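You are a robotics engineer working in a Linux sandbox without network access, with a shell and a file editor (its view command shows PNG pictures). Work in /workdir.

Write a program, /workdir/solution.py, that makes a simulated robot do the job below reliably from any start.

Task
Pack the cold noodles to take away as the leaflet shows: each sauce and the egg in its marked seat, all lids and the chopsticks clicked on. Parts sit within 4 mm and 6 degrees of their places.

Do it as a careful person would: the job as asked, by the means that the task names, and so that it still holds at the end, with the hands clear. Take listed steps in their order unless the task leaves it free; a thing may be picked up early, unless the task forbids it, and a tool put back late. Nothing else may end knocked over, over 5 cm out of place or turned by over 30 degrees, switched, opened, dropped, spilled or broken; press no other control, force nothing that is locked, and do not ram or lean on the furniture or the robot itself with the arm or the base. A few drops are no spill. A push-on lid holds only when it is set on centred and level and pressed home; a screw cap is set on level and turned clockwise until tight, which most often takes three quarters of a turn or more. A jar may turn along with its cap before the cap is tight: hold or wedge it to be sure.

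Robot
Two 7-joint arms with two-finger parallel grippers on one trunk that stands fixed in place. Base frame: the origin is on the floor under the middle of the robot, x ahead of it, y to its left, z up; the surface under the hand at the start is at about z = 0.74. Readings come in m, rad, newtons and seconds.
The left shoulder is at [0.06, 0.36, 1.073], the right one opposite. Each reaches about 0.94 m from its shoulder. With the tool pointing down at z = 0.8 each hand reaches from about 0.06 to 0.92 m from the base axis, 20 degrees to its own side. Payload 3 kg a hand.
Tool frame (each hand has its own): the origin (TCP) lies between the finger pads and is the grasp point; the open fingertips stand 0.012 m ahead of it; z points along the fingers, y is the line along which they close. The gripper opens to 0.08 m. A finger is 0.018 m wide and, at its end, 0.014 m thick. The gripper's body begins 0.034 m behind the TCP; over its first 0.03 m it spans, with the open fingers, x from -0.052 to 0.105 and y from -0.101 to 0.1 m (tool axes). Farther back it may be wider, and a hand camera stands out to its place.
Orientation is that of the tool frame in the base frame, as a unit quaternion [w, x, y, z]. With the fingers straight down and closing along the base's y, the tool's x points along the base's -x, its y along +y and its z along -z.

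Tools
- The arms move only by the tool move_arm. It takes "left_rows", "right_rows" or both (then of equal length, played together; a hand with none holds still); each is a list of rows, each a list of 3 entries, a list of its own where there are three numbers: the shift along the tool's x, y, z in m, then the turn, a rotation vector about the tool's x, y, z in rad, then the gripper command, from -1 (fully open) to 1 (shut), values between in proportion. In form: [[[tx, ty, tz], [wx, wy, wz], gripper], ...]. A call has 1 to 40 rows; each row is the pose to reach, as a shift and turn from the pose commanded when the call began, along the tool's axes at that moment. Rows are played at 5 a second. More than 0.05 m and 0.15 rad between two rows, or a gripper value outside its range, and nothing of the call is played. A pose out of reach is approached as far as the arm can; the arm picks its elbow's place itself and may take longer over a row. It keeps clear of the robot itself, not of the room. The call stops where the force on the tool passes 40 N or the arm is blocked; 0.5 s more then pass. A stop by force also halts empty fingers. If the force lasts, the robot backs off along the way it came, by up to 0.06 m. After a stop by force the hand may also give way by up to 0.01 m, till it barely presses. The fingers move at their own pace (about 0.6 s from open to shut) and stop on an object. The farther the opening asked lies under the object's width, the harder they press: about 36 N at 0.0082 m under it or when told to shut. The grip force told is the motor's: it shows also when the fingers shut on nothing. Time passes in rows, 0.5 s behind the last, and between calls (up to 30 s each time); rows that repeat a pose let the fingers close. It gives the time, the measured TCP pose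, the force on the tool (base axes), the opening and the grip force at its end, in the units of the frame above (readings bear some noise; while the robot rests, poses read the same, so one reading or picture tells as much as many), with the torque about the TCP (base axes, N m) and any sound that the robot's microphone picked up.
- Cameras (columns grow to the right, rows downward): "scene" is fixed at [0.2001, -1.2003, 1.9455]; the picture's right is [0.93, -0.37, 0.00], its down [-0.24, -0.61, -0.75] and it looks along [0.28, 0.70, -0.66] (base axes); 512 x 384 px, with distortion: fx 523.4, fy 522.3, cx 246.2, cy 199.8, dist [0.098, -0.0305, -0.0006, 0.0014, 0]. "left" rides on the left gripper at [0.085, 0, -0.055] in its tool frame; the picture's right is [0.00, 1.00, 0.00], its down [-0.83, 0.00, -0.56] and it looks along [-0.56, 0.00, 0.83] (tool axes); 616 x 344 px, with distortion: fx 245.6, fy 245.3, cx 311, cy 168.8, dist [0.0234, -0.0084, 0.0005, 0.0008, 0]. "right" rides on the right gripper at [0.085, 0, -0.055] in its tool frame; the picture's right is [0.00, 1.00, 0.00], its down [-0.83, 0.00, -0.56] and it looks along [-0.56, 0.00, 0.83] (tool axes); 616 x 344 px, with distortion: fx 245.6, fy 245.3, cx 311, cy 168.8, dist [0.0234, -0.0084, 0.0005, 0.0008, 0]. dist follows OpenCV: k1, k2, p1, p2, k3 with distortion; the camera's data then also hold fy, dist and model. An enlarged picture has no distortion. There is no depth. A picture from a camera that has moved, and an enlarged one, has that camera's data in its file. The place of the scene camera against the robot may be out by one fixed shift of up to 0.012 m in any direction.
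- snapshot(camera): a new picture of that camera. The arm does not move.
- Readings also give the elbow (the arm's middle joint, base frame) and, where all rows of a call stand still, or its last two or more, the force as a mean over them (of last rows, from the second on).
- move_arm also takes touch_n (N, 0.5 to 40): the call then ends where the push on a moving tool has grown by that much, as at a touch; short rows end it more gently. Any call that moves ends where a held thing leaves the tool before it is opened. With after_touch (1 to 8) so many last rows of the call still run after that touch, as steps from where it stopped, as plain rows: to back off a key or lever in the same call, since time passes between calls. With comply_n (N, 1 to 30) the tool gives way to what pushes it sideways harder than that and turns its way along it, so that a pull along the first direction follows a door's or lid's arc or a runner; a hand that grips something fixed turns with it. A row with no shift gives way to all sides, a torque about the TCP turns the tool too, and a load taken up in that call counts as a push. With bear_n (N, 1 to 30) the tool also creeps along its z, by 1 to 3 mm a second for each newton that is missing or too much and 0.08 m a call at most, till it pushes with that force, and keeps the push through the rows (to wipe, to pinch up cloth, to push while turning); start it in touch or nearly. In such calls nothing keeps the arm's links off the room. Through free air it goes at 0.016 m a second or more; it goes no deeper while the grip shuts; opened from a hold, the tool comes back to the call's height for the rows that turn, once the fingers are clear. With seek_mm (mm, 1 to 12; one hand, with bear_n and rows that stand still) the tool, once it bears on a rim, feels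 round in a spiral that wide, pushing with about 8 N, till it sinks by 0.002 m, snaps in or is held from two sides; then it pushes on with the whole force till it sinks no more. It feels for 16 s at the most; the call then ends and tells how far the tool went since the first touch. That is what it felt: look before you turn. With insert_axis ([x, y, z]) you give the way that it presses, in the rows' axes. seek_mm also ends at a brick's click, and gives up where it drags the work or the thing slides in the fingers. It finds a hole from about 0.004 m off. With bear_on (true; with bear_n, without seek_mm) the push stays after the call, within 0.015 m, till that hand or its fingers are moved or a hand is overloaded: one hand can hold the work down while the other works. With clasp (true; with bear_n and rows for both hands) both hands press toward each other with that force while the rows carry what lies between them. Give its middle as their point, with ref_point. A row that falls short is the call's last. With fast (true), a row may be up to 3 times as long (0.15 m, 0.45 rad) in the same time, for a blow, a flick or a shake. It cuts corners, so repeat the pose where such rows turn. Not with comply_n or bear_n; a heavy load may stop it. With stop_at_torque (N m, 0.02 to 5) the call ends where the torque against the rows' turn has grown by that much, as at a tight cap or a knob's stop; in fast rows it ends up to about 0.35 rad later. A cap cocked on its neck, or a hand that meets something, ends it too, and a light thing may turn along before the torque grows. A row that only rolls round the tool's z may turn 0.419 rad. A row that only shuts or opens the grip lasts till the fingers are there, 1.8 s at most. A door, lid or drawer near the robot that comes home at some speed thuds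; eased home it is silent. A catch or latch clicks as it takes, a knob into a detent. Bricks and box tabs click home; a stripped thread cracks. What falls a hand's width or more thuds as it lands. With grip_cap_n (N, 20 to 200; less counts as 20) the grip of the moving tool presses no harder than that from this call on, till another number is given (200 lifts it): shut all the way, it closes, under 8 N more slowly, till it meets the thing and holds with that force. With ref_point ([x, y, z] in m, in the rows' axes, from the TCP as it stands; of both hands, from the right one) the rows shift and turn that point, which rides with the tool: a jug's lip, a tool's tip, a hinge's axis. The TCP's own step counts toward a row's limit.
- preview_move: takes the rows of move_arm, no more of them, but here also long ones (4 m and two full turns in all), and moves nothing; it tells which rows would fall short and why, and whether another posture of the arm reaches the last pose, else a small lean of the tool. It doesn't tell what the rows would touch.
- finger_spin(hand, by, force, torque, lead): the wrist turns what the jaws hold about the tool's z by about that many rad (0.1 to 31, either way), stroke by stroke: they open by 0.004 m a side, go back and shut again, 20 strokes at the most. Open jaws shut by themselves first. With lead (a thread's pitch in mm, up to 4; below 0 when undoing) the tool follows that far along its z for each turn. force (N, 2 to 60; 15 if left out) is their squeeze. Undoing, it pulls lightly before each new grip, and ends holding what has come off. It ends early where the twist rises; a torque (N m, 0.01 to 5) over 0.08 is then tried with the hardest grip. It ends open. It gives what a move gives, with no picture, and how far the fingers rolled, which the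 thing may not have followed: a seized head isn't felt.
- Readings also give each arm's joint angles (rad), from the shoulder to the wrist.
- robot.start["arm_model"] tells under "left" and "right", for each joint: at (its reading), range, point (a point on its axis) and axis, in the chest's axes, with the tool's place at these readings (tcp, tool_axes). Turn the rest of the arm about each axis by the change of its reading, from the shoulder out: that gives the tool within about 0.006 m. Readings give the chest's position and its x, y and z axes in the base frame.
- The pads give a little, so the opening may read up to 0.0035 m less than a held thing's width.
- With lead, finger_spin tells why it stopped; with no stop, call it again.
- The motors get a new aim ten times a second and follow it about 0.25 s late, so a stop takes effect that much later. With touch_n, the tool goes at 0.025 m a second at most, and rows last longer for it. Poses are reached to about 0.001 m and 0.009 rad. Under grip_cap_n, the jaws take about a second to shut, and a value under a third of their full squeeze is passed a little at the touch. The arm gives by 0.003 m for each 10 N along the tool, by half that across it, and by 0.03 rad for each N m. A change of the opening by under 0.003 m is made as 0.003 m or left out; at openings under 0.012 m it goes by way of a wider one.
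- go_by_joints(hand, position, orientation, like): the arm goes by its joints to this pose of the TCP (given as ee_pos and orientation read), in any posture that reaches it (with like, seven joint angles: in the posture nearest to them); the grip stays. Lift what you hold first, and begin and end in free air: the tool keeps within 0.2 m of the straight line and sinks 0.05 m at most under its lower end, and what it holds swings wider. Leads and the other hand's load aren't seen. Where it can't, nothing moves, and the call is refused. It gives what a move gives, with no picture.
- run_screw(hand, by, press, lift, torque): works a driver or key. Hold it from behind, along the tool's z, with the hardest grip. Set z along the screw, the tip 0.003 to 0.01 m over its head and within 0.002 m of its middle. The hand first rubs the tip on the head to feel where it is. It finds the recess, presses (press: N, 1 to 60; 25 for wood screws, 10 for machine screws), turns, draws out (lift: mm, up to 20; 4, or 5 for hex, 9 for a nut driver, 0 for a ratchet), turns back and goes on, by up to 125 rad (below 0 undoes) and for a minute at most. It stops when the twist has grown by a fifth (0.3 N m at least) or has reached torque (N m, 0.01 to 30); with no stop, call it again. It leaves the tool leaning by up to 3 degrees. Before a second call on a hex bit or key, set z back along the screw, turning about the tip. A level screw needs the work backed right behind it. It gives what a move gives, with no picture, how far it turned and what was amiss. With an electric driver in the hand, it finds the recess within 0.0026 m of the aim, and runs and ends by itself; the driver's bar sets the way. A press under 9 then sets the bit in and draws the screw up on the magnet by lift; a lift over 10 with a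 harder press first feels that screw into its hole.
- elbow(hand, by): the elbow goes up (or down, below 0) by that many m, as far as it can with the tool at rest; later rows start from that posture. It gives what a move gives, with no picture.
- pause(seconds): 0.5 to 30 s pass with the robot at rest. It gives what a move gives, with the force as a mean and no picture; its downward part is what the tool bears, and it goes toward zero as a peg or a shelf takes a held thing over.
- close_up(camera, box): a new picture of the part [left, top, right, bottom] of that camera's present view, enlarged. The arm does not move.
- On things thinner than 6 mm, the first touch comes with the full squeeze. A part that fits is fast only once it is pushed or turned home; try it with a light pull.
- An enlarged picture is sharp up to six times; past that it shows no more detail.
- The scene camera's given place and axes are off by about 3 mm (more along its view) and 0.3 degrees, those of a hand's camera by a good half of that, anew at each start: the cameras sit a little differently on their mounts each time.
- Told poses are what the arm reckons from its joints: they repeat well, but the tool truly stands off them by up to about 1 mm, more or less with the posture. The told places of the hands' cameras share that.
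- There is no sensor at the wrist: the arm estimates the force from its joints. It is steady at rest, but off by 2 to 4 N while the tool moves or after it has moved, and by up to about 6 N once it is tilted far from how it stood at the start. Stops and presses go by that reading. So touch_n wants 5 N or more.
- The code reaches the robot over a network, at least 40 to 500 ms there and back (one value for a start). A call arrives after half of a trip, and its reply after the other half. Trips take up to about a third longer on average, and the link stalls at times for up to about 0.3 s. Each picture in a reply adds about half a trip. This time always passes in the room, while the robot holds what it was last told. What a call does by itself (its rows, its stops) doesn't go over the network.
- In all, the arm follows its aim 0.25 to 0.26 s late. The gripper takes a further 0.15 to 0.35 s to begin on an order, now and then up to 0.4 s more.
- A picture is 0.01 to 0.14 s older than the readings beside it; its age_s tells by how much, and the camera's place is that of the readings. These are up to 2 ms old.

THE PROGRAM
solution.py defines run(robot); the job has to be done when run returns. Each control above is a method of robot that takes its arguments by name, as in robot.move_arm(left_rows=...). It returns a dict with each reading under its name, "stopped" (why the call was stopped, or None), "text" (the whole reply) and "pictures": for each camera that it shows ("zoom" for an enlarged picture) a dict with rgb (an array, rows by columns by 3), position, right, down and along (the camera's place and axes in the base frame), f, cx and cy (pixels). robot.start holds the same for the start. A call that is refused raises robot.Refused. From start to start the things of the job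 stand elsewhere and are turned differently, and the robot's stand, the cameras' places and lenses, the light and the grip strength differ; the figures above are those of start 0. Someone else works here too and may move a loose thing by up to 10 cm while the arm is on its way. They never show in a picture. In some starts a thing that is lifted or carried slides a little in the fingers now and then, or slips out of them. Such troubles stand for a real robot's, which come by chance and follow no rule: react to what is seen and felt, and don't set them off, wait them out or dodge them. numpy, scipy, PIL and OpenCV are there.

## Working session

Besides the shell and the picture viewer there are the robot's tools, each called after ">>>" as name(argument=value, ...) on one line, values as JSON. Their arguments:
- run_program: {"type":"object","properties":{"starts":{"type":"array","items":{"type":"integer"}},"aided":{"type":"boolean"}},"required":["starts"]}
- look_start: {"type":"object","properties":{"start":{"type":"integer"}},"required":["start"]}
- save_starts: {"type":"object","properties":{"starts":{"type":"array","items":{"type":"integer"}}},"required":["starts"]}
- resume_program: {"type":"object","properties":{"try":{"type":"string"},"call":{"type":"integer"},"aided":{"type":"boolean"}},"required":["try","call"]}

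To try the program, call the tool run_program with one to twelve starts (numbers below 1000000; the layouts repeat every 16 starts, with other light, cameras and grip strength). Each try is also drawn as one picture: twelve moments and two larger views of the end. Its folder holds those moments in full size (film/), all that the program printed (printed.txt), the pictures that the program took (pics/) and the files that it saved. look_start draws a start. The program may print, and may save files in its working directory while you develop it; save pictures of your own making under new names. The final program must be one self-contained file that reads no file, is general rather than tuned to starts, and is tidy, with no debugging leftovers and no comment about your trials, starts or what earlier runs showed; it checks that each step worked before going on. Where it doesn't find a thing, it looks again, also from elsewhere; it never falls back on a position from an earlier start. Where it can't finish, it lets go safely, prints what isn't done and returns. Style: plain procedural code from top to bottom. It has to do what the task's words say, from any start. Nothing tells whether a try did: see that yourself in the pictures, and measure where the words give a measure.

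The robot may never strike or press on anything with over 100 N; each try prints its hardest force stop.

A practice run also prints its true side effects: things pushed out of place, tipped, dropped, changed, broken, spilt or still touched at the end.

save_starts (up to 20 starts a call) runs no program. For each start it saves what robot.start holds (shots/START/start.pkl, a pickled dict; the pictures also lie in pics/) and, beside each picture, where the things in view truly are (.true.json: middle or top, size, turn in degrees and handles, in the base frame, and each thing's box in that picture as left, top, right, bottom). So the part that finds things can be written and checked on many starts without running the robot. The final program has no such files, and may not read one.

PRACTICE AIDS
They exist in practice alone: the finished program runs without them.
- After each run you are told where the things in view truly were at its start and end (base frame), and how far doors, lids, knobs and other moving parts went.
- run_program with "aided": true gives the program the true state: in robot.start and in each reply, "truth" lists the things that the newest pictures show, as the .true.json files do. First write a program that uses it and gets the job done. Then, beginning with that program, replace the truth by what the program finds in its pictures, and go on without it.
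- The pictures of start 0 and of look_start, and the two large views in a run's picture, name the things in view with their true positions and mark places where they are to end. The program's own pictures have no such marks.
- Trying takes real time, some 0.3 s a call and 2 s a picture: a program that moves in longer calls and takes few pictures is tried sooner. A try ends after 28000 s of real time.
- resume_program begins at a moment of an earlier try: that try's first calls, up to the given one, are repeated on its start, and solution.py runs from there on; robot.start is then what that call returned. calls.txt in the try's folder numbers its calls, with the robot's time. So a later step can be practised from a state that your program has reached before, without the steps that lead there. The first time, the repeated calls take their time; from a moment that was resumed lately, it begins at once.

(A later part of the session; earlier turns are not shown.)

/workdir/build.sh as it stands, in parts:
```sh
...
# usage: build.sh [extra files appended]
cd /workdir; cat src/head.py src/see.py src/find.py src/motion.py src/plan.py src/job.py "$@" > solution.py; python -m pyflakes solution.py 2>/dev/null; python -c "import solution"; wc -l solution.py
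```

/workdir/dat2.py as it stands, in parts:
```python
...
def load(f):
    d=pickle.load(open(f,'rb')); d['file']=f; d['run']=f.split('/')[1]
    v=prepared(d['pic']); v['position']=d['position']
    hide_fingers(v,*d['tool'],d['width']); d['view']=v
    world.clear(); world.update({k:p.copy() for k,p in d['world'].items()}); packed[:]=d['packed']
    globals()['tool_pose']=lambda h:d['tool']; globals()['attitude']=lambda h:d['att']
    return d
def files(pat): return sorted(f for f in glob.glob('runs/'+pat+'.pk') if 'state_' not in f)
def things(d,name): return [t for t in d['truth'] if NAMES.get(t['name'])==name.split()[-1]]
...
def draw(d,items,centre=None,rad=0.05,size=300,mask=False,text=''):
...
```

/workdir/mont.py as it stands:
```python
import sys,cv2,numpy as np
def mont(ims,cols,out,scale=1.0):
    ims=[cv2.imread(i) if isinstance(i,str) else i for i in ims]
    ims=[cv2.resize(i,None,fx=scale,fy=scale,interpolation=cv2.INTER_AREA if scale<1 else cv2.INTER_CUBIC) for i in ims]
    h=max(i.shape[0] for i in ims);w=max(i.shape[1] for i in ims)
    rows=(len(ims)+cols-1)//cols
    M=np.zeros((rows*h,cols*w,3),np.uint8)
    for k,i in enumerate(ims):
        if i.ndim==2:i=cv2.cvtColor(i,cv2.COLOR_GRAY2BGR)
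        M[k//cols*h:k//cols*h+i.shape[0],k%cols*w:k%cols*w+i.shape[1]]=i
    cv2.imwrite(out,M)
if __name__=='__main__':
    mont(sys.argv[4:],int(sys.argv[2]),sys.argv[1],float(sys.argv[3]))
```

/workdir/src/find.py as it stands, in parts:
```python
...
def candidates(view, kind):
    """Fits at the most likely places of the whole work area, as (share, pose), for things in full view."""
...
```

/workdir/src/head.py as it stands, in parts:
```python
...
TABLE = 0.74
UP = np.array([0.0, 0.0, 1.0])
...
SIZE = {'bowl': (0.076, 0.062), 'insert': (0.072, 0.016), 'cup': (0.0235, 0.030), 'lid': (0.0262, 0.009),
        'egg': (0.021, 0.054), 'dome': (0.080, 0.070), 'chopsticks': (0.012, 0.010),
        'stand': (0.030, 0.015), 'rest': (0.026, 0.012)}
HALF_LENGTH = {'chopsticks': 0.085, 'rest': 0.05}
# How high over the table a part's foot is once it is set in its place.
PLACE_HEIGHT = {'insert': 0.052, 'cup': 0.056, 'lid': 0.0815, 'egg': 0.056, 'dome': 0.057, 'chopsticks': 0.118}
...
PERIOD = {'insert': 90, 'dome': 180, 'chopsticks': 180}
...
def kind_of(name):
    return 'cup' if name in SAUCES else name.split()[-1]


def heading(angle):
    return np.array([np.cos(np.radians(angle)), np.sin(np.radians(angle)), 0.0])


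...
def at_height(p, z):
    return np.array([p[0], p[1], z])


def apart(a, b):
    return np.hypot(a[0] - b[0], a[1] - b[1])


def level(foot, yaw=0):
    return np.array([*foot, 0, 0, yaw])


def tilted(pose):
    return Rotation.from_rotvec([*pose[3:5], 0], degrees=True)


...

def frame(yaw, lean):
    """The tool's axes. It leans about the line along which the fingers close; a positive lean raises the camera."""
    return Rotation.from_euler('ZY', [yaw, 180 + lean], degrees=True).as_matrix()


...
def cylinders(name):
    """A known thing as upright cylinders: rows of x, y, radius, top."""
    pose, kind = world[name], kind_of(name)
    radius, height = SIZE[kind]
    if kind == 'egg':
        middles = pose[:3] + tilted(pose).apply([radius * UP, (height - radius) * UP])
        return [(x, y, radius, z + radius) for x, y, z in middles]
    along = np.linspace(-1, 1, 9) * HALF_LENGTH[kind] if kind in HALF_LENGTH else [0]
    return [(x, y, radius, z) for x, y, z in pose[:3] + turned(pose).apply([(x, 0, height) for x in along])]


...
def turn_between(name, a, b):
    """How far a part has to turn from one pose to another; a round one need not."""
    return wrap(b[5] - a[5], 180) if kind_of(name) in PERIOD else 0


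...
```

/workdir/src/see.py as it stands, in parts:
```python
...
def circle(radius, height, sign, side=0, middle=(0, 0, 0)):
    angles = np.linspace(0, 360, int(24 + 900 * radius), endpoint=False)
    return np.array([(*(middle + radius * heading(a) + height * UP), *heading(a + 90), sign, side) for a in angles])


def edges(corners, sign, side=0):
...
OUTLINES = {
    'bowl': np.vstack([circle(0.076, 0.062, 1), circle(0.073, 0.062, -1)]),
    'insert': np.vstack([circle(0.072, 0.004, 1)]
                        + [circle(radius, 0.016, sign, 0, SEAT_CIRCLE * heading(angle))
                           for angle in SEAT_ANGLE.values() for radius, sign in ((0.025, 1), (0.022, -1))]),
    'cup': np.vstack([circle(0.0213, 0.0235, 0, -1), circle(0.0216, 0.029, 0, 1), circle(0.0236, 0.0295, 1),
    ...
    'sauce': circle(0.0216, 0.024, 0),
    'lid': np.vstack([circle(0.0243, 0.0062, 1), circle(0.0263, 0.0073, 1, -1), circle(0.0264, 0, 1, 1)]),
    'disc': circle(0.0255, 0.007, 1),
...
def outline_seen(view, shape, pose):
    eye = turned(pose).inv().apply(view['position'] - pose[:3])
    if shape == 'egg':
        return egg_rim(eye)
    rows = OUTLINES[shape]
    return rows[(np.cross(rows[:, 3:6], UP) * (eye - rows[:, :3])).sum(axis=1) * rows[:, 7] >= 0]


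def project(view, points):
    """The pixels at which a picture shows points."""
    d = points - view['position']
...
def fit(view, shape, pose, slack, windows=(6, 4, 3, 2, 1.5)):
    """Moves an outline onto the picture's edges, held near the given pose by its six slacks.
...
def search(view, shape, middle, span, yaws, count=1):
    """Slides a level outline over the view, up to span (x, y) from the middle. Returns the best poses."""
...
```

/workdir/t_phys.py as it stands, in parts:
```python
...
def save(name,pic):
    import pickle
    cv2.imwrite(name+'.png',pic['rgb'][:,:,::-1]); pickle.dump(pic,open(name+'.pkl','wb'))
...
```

View /workdir/runs/035_start48/film.png

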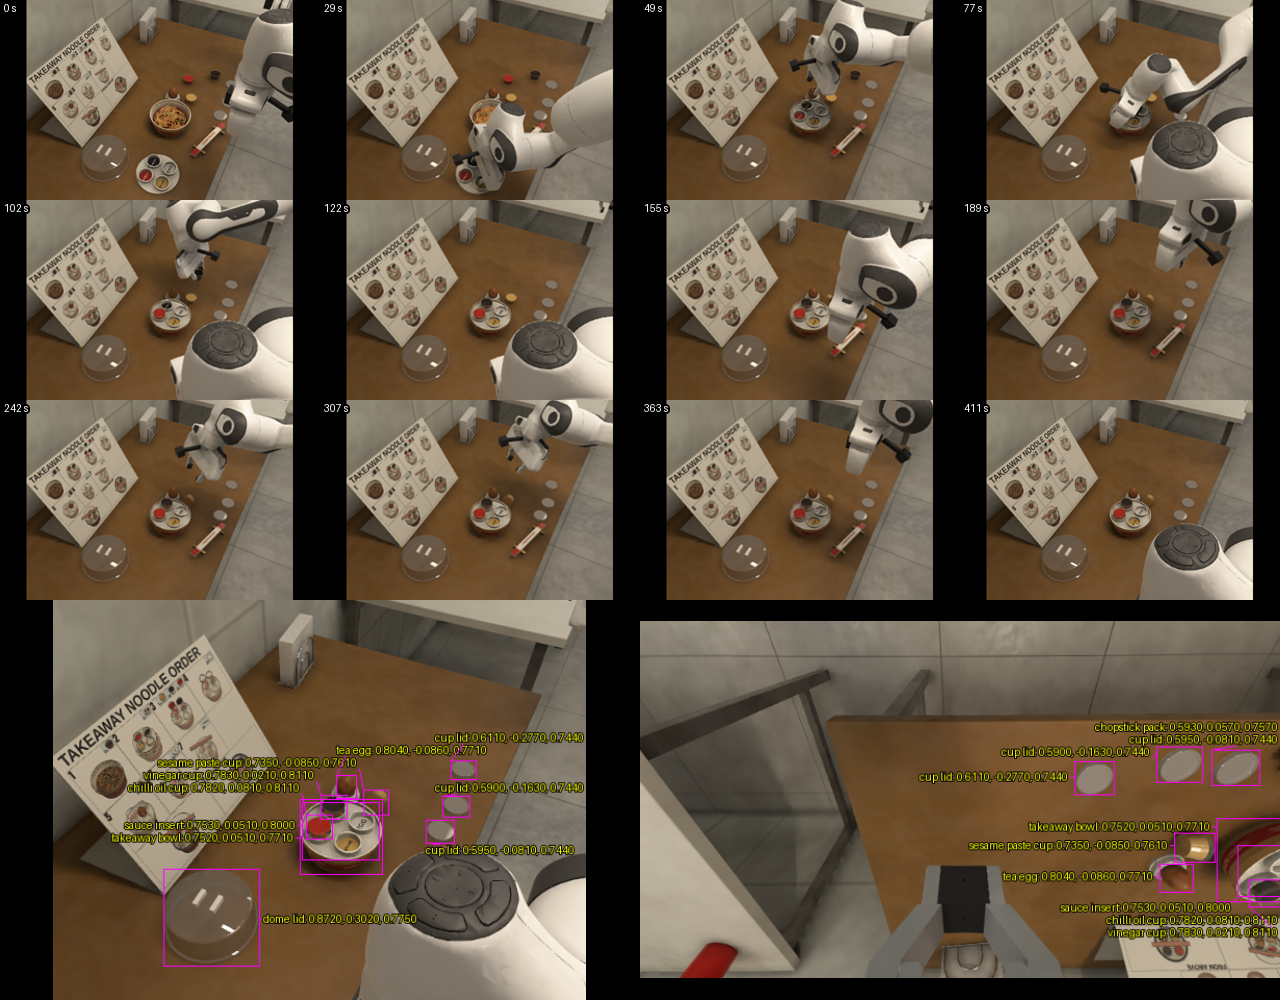

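```bash
cd /workdir && cat dat2.py; cat > k1.py <<'E'
import pickle,glob,numpy as np
from PIL import Image
fs=sorted(glob.glob('runs/035_start48/0[12]*.pk'))
ims=[]
for f in fs:
    d=pickle.load(open(f,'rb'))
    if int(f.split('/')[-1][:3]) in (16,17,18,19,20,22):
        t=[t for t in d['truth'] if 'sesame' in t['name']]
        print(f,t)
        if not t: continue
        b=t[0]['box']; cx,cy=(b[0]+b[2])/2,(b[1]+b[3])/2; h=max(b[2]-b[0],b[3]-b[1])*1.1
        ims.append(Image.fromarray(d['pic']['rgb']).crop((int(cx-h),int(cy-h),int(cx+h),int(cy+h))).resize((400,400),Image.BICUBIC))
W=Image.new('RGB',(1200,800))
for i,m in enumerate(ims): W.paste(m,(i%3*400,i//3*400))
W.save('v/k1.png')
E
python k1.py | cut -c1-400
cat > k2.py <<'E'
import glob,re
for f in sorted(glob.glob('runs/0*_start*/log.txt')):
    L=open(f).read().split('\n'); name=None
    for i,l in enumerate(L):
        if l.startswith('=== PACK'): name=l[9:].split(' call')[0]
        if 'left the tool' in l:
            nxt=[x for x in L[i:i+30] if x.startswith('  survey %s ['%name)]
            off=[x for x in L[i:i+4] if 'move False' in x]
            print(f.split('/')[1],name,re.search(r'row \d+',l).group(0),off[0].split('off')[1][:24] if off else '',nxt[0].split('err')[-1] if nxt else None)
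E
python k2.py
```

```text
import pickle,glob,os,sys,numpy as np,cv2
exec(''.join(open('src/%s.py'%n).read() for n in ('head','see','find','motion','plan','job')))
from mont import mont
np.set_printoptions(suppress=True,linewidth=200,precision=4)
NAMES={'takeaway bowl':'bowl','sauce insert':'insert','chilli oil cup':'chilli','vinegar cup':'vinegar','sesame paste cup':'sesame','tea egg':'egg','dome lid':'dome','chopstick pack':'chopsticks','cup lid':'lid','egg stand':'stand','chopstick rest':'rest'}
def tfoot(t): return np.array(t['centre'])-UP*t['size'][2]/2
def load(f):
    d=pickle.load(open(f,'rb')); d['file']=f; d['run']=f.split('/')[1]
    v=prepared(d['pic']); v['position']=d['position']
    hide_fingers(v,*d['tool'],d['width']); d['view']=v
    world.clear(); world.update({k:p.copy() for k,p in d['world'].items()}); packed[:]=d['packed']
    globals()['tool_pose']=lambda h:d['tool']; globals()['attitude']=lambda h:d['att']
    return d
def files(pat): return sorted(f for f in glob.glob('runs/'+pat+'.pk') if 'state_' not in f)
def things(d,name): return [t for t in d['truth'] if NAMES.get(t['name'])==name.split()[-1]]
def tpose(t): return np.array([*tfoot(t),0,0,t['yaw']])
def nearest(d,name,p=None):
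    c=things(d,name); p=world[name] if p is None else p
    return min(c,key=lambda t:np.linalg.norm(tfoot(t)-p[:3])) if c else None
def draw(d,items,centre=None,rad=0.05,size=300,mask=False,text=''):
    v=d['view']; im=v['rgb'][:,:,::-1].copy()
    if mask: im[v['free']<.5]//=2
    if centre is None: x0,y0,k,W,H=0,0,1.0,616,344
    else:
        c=project(v,np.array(centre)); r=v['f']*rad/((centre-v['position'])@v['along']); k=size/2/r; x0,y0=c-r; W=H=size
    im=cv2.warpAffine(im,np.array([[k,0,-x0*k],[0,k,-y0*k]]),(W,H),flags=cv2.INTER_CUBIC)
    im=np.clip(im*(110/max(40,im.mean())),0,255).astype(np.uint8)
    for kind,pose,col in items:
        T=turned(pose); o=outline_seen(v,kind,pose)
        for p in (project(v,pose[:3]+T.apply(o[:,:3]))-[x0,y0])*k: cv2.circle(im,(int(round(p[0]*4)),int(round(p[1]*4))),3,col,-1,cv2.LINE_AA,2)
    cv2.putText(im,d['run'][9:]+' '+os.path.basename(d['file'])[:9]+' '+text,(2,12),0,0.4,(0,255,255),1)
    return im
runs/035_start48/016_survey.pk [{'name': 'sesame paste cup', 'centre': [0.735, -0.085, 0.761], 'size': [0.047, 0.047, 0.03], 'yaw': -170.0, 'tilt': 81, 'foot_top_z': [0.726, 0.796]}]
022_start13 None row 3  None
022_start16 None row 6  None
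022_start16 None row 6  None
022_start16 None row 15  None
022_start16 None row 15  None
022_start19 None row 4  None
026_start24 insert row 5  [-0.5  0.7 -0.6] [0.  0  [-2.1 -2.1  0. ] dyaw 0.1 tilt 0/0
026_start24 chilli lid row 6  [-0.3 -0.1  0.7] [0. 0.  [-0.8 -0.9  0.5] dyaw 0.0 tilt 0/0
026_start27 chopsticks row 2  [  0.    0.2 -16.9] [ 0  [  99.     4.1 -107.3] dyaw 0.4 tilt 0/0
026_start28 chopsticks row 2  [  0.1   0.1 -16.6] [-0  [  94.2   55.2 -108.7] dyaw 0.0 tilt 0/0
026_start31 vinegar lid row 5  [  0.8  -0.2 -28.4] [-0  [-1.  -2.   0.5] dyaw 0.0 tilt 0/0
026_start31 dome row 7  [-0.3 -0.6 -9.9] [0. 0.  [-1.3 -3.4  0. ] dyaw -0.7 tilt 0/0
031_start36 vinegar lid row 14  [-141.   -96.1    0.3]   [-0.8 -0.9  0.5] dyaw 0.0 tilt 0/0
031_start41 sesame row 6  [ 0.2  1.  -0.8] [-0.1   [-1.1 -0.5  0. ] dyaw 0.0 tilt 0/0
035_start43 insert row 5  [ 0.1  0.7 -0.1] [-0.1   [-1.5 -0.8  0. ] dyaw -0.0 tilt 0/0
035_start43 insert row 5  [-0.3 -0.2 -1.1] [-0.2   [-2.6 -0.9  0. ] dyaw 0.4 tilt 0/0
035_start48 sesame row 6  [-0.3  0.6 -2.8] [-0.2   [-2.6 -1.  -6. ] dyaw 0.0 tilt 0/81
035_start51 vinegar row 6  [-0.2 -0.6 -2.3] [-0.1   [ 2.5 -2.9  0. ] dyaw 0.0 tilt 0/0
035_start61 insert row 5  [-0.5  0.4 -5.1] [0.3 0  [-2.4 -0.5  0. ] dyaw -0.6 tilt 0/0
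035_start61 egg row 6  [-0.1 -0.6 -0.8] [ 0.2   [-0.8 -2.   0.2] dyaw 0.0 tilt 0/0
035_start61 dome row 8  [-0.9  0.3  0.5] [-0.1   [-1.8 -1.5  0. ] dyaw -0.5 tilt 0/0Traceback (most recent call last):
  File "/workdir/k1.py", line 11, in <module>
    b=t[0]['box']; cx,cy=(b[0]+b[2])/2,(b[1]+b[3])/2; h=max(b[2]-b[0],b[3]-b[1])*1.1
      ~~~~^^^^^^^
KeyError: 'box'
```

```bash
cd /workdir && cat mont.py; cat > k1.py <<'E'
from dat2 import *
ims=[]
for f in files('035_start48/0[12]*'):
    if int(f.split('/')[-1][:3]) in (14,16,17,18,19,20,22,27):
        d=load(f); t=things(d,'sesame')
        c=np.array(t[0]['centre']) if t else np.array([.735,-.085,.761])
        ims.append(draw(d,[],c,0.05,330))
mont(ims,4,'v/k1.png')
E
python k1.py | cut -c1-400
```

```text
import sys,cv2,numpy as np
def mont(ims,cols,out,scale=1.0):
    ims=[cv2.imread(i) if isinstance(i,str) else i for i in ims]
    ims=[cv2.resize(i,None,fx=scale,fy=scale,interpolation=cv2.INTER_AREA if scale<1 else cv2.INTER_CUBIC) for i in ims]
    h=max(i.shape[0] for i in ims);w=max(i.shape[1] for i in ims)
    rows=(len(ims)+cols-1)//cols
    M=np.zeros((rows*h,cols*w,3),np.uint8)
    for k,i in enumerate(ims):
        if i.ndim==2:i=cv2.cvtColor(i,cv2.COLOR_GRAY2BGR)
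        M[k//cols*h:k//cols*h+i.shape[0],k%cols*w:k%cols*w+i.shape[1]]=i
    cv2.imwrite(out,M)
if __name__=='__main__':
    mont(sys.argv[4:],int(sys.argv[2]),sys.argv[1],float(sys.argv[3]))
```

View /workdir/v/k1.png

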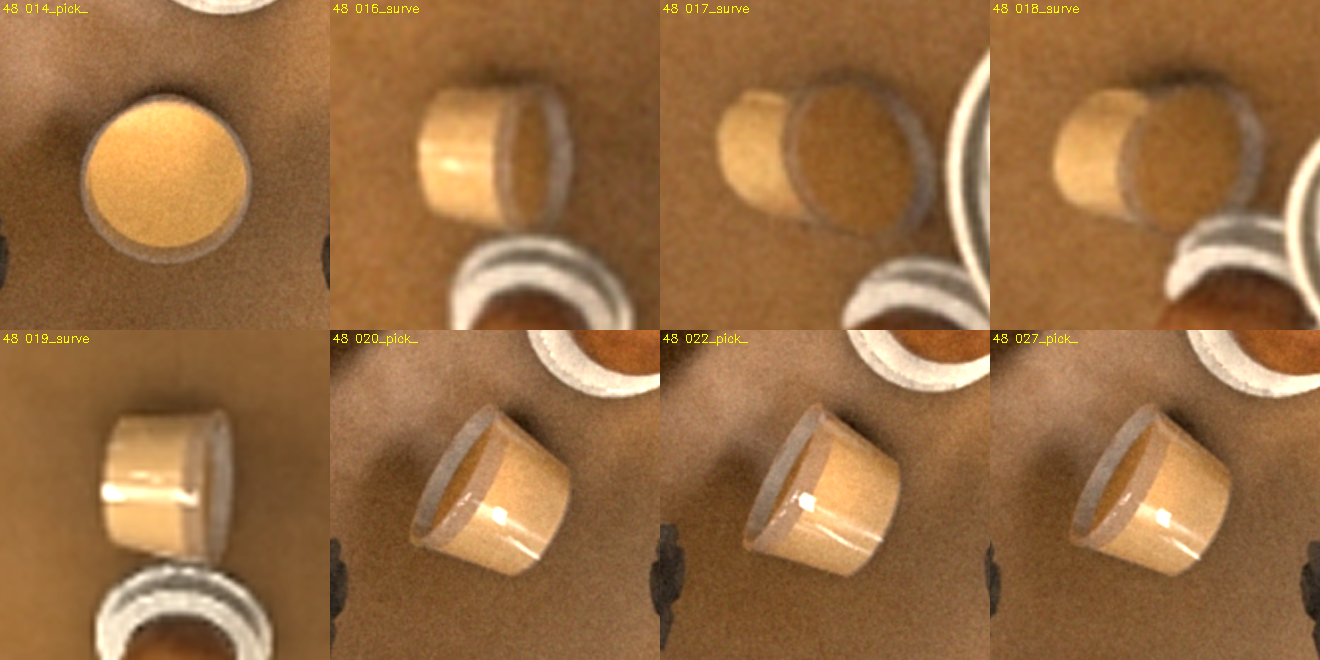

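```bash
cd /workdir && cp -r src old/src_035 && python - <<'E'
import re
def sub(f,a,b,n=1):
    s=open(f).read(); assert s.count(a)>=1,(f,a); open(f,'w').write(s.replace(a,b) if n==0 else s.replace(a,b,n))
# head
sub('src/head.py',"# How high over the table a part's foot","""# A cup or the egg on its side: its tilt, and how high over the table its core then is.
LYING = {'cup': (81, 0.0207), 'egg': (102, 0.02)}
# How high over the table a part's foot""")
sub('src/head.py','''def frame(yaw, lean):''','''def core(kind, pose):
    """The point on a thing's axis about which its bulk lies."""
    return pose[:3] + tilted(pose).apply(0.45 * SIZE[kind][1] * UP)


def lies(pose):
    return np.hypot(*pose[3:5]) > 45


def on_its_side(kind, middle, yaw):
    """The pose of a part that lies on the table, with its core over a point and its top toward a yaw."""
    tilt, height = LYING[kind]
    pose = np.array([0, 0, 0, *(tilt * heading(yaw + 90)[:2]), yaw])
    return pose + level(at_height(middle, TABLE + height) - core(kind, pose))


def frame(yaw, lean):''')
sub('src/head.py','''    if kind == 'egg':
        middles = pose[:3] + tilted(pose).apply([radius * UP, (height - radius) * UP])
''','''    if kind == 'egg' or lies(pose):
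        middles = pose[:3] + tilted(pose).apply([0.4 * height * UP, 0.6 * height * UP])
''')
sub('src/head.py',"if kind_of(name) in PERIOD else 0","if kind_of(name) in PERIOD or lies(b) else 0")
# see
sub('src/see.py',"""    'lid': np.vstack(""","""    'fallen cup': np.vstack([circle(0.0182, 0.001, 0), circle(0.0216, 0.024, 0, 1), circle(0.0236, 0.0295, 0)]),
    'lid': np.vstack(""")
sub('src/see.py',"""    rows = OUTLINES[shape]
""","""    rows = OUTLINES[shape]
    if shape == 'fallen cup':    # with the two lines where its wall turns away
        toward, spread = np.degrees([np.arctan2(eye[1], eye[0]), np.arccos(min(1.0, 0.02 / np.hypot(*eye[:2])))])
        rows = np.vstack([rows] + 2 * [edges([0.0182 * way, 0.0216 * way + 0.024 * UP], 0)
                                       for way in (heading(toward - spread), heading(toward + spread))])
""")
E
cat > k3.py <<'E'
from dat2 import *
def on_sight(view,point,z): return point+(view['position']-point)*(z-point[2])/(view['position'][2]-point[2])
def lying_fit(view,kind,point):
    shape={'cup':'fallen cup'}.get(kind,kind); middle=on_sight(view,point,TABLE+LYING[kind][1]); fits=[]
    for yaw in range(0,360,30):
        for windows in ((9,6,4),(4,3,2,1.5)):
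            share,pose=fit(view,shape,on_its_side(kind,middle,yaw) if len(windows)==3 else pose,(0.004,0.004,0.0005,10,10,0),windows)
            pose=on_its_side(kind,core(kind,pose),np.degrees(np.arctan2(-pose[3],pose[4])))
        fits.append((share,pose))
    return sorted(fits,key=lambda r:-r[0])
if __name__=='__main__':
  ims=[]
  for f in files('035_start48/0[12]*'):
    if int(f.split('/')[-1][:3]) in (16,17,18,19,20,22,27,14):
        d=load(f); c=np.array([.735,-.085,.761]) if '014' not in f else np.array([.729,-.102,.761])
        F=lying_fit(d['view'],'cup',c+[.004,-.003,0])
        print(f,[(round(s,2),int(p[5]),(core('cup',p)-c).round(3)[:2]*1000) for s,p in F[:4]])
        print('   ',[(round(s,2),(p[:2]-c[:2]).round(3)*1000) for s,p in candidates(d['view'],'cup') if apart(p,c)<.03])
        ims.append(draw(d,[('fallen cup',F[0][1],(0,255,0))],c,0.05,330))
  mont(ims,4,'v/k1.png')
E
time python k3.py
```

```text
runs/035_start48/014_pick_up.pk [(np.float64(0.32), 89, array([ 0., -3.])), (np.float64(0.28), 60, array([ 2., -2.])), (np.float64(0.25), -2, array([-1., -1.])), (np.float64(0.23), -34, array([ 1., -2.]))]
    [(np.float64(0.79), array([0., 0.]))]
runs/035_start48/016_survey.pk [(np.float64(0.78), 90, array([-3., -1.])), (np.float64(0.54), -32, array([4., 1.])), (np.float64(0.52), 111, array([ 4., -1.])), (np.float64(0.48), -130, array([-3., -1.]))]
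    [(np.float64(0.37), array([ 1., -2.]))]
runs/035_start48/017_survey.pk [(np.float64(0.58), 88, array([-2., -1.])), (np.float64(0.52), 80, array([-2., -1.])), (np.float64(0.39), -148, array([-1.,  4.])), (np.float64(0.33), -26, array([-1.,  1.]))]
    [(np.float64(0.42), array([-2., 14.])), (np.float64(0.35), array([ 0., -6.]))]
runs/035_start48/018_survey.pk [(np.float64(0.67), 91, array([-4.,  0.])), (np.float64(0.53), 81, array([-4., -1.])), (np.float64(0.41), 141, array([ 6., -6.])), (np.float64(0.41), -145, array([1., 6.]))]
    [(np.float64(0.4), array([ 2., -5.])), (np.float64(0.35), array([-5., 22.]))]
runs/035_start48/019_survey.pk [(np.float64(0.79), 90, array([-3., -0.])), (np.float64(0.65), -87, array([ 3., -3.])), (np.float64(0.58), -179, array([ 2., -0.])), (np.float64(0.53), -9, array([10., -2.]))]
    [(np.float64(0.53), array([-3., -1.])), (np.float64(0.51), array([-18.,   1.]))]
runs/035_start48/020_pick_up.pk [(np.float64(0.48), 89, array([-0., -1.])), (np.float64(0.31), -179, array([5., 0.])), (np.float64(0.21), 151, array([ 4., -3.])), (np.float64(0.21), 5, array([ 1., -2.]))]
    [(np.float64(0.33), array([-0., -1.]))]
runs/035_start48/022_pick_up.pk [(np.float64(0.45), 89, array([ 1., -1.])), (np.float64(0.32), 176, array([ 5., -0.])), (np.float64(0.26), -157, array([ 2., -1.])), (np.float64(0.25), 151, array([ 4., -3.]))]
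    [(np.float64(0.23), array([-0., -1.])), (np.float64(0.23), array([14., -3.]))]
runs/035_start48/027_pick_up.pk [(np.float64(0.46), 89, array([ 1., -1.])), (np.float64(0.25), 175, array([ 6., -0.])), (np.float64(0.24), -57, array([ 1., -5.])), (np.float64(0.22), 31, array([ 1., -1.]))]
    [(np.float64(0.3), array([-0., -0.]))]
real	0m4.172s
user	0m3.986s
sys	0m0.332s
```

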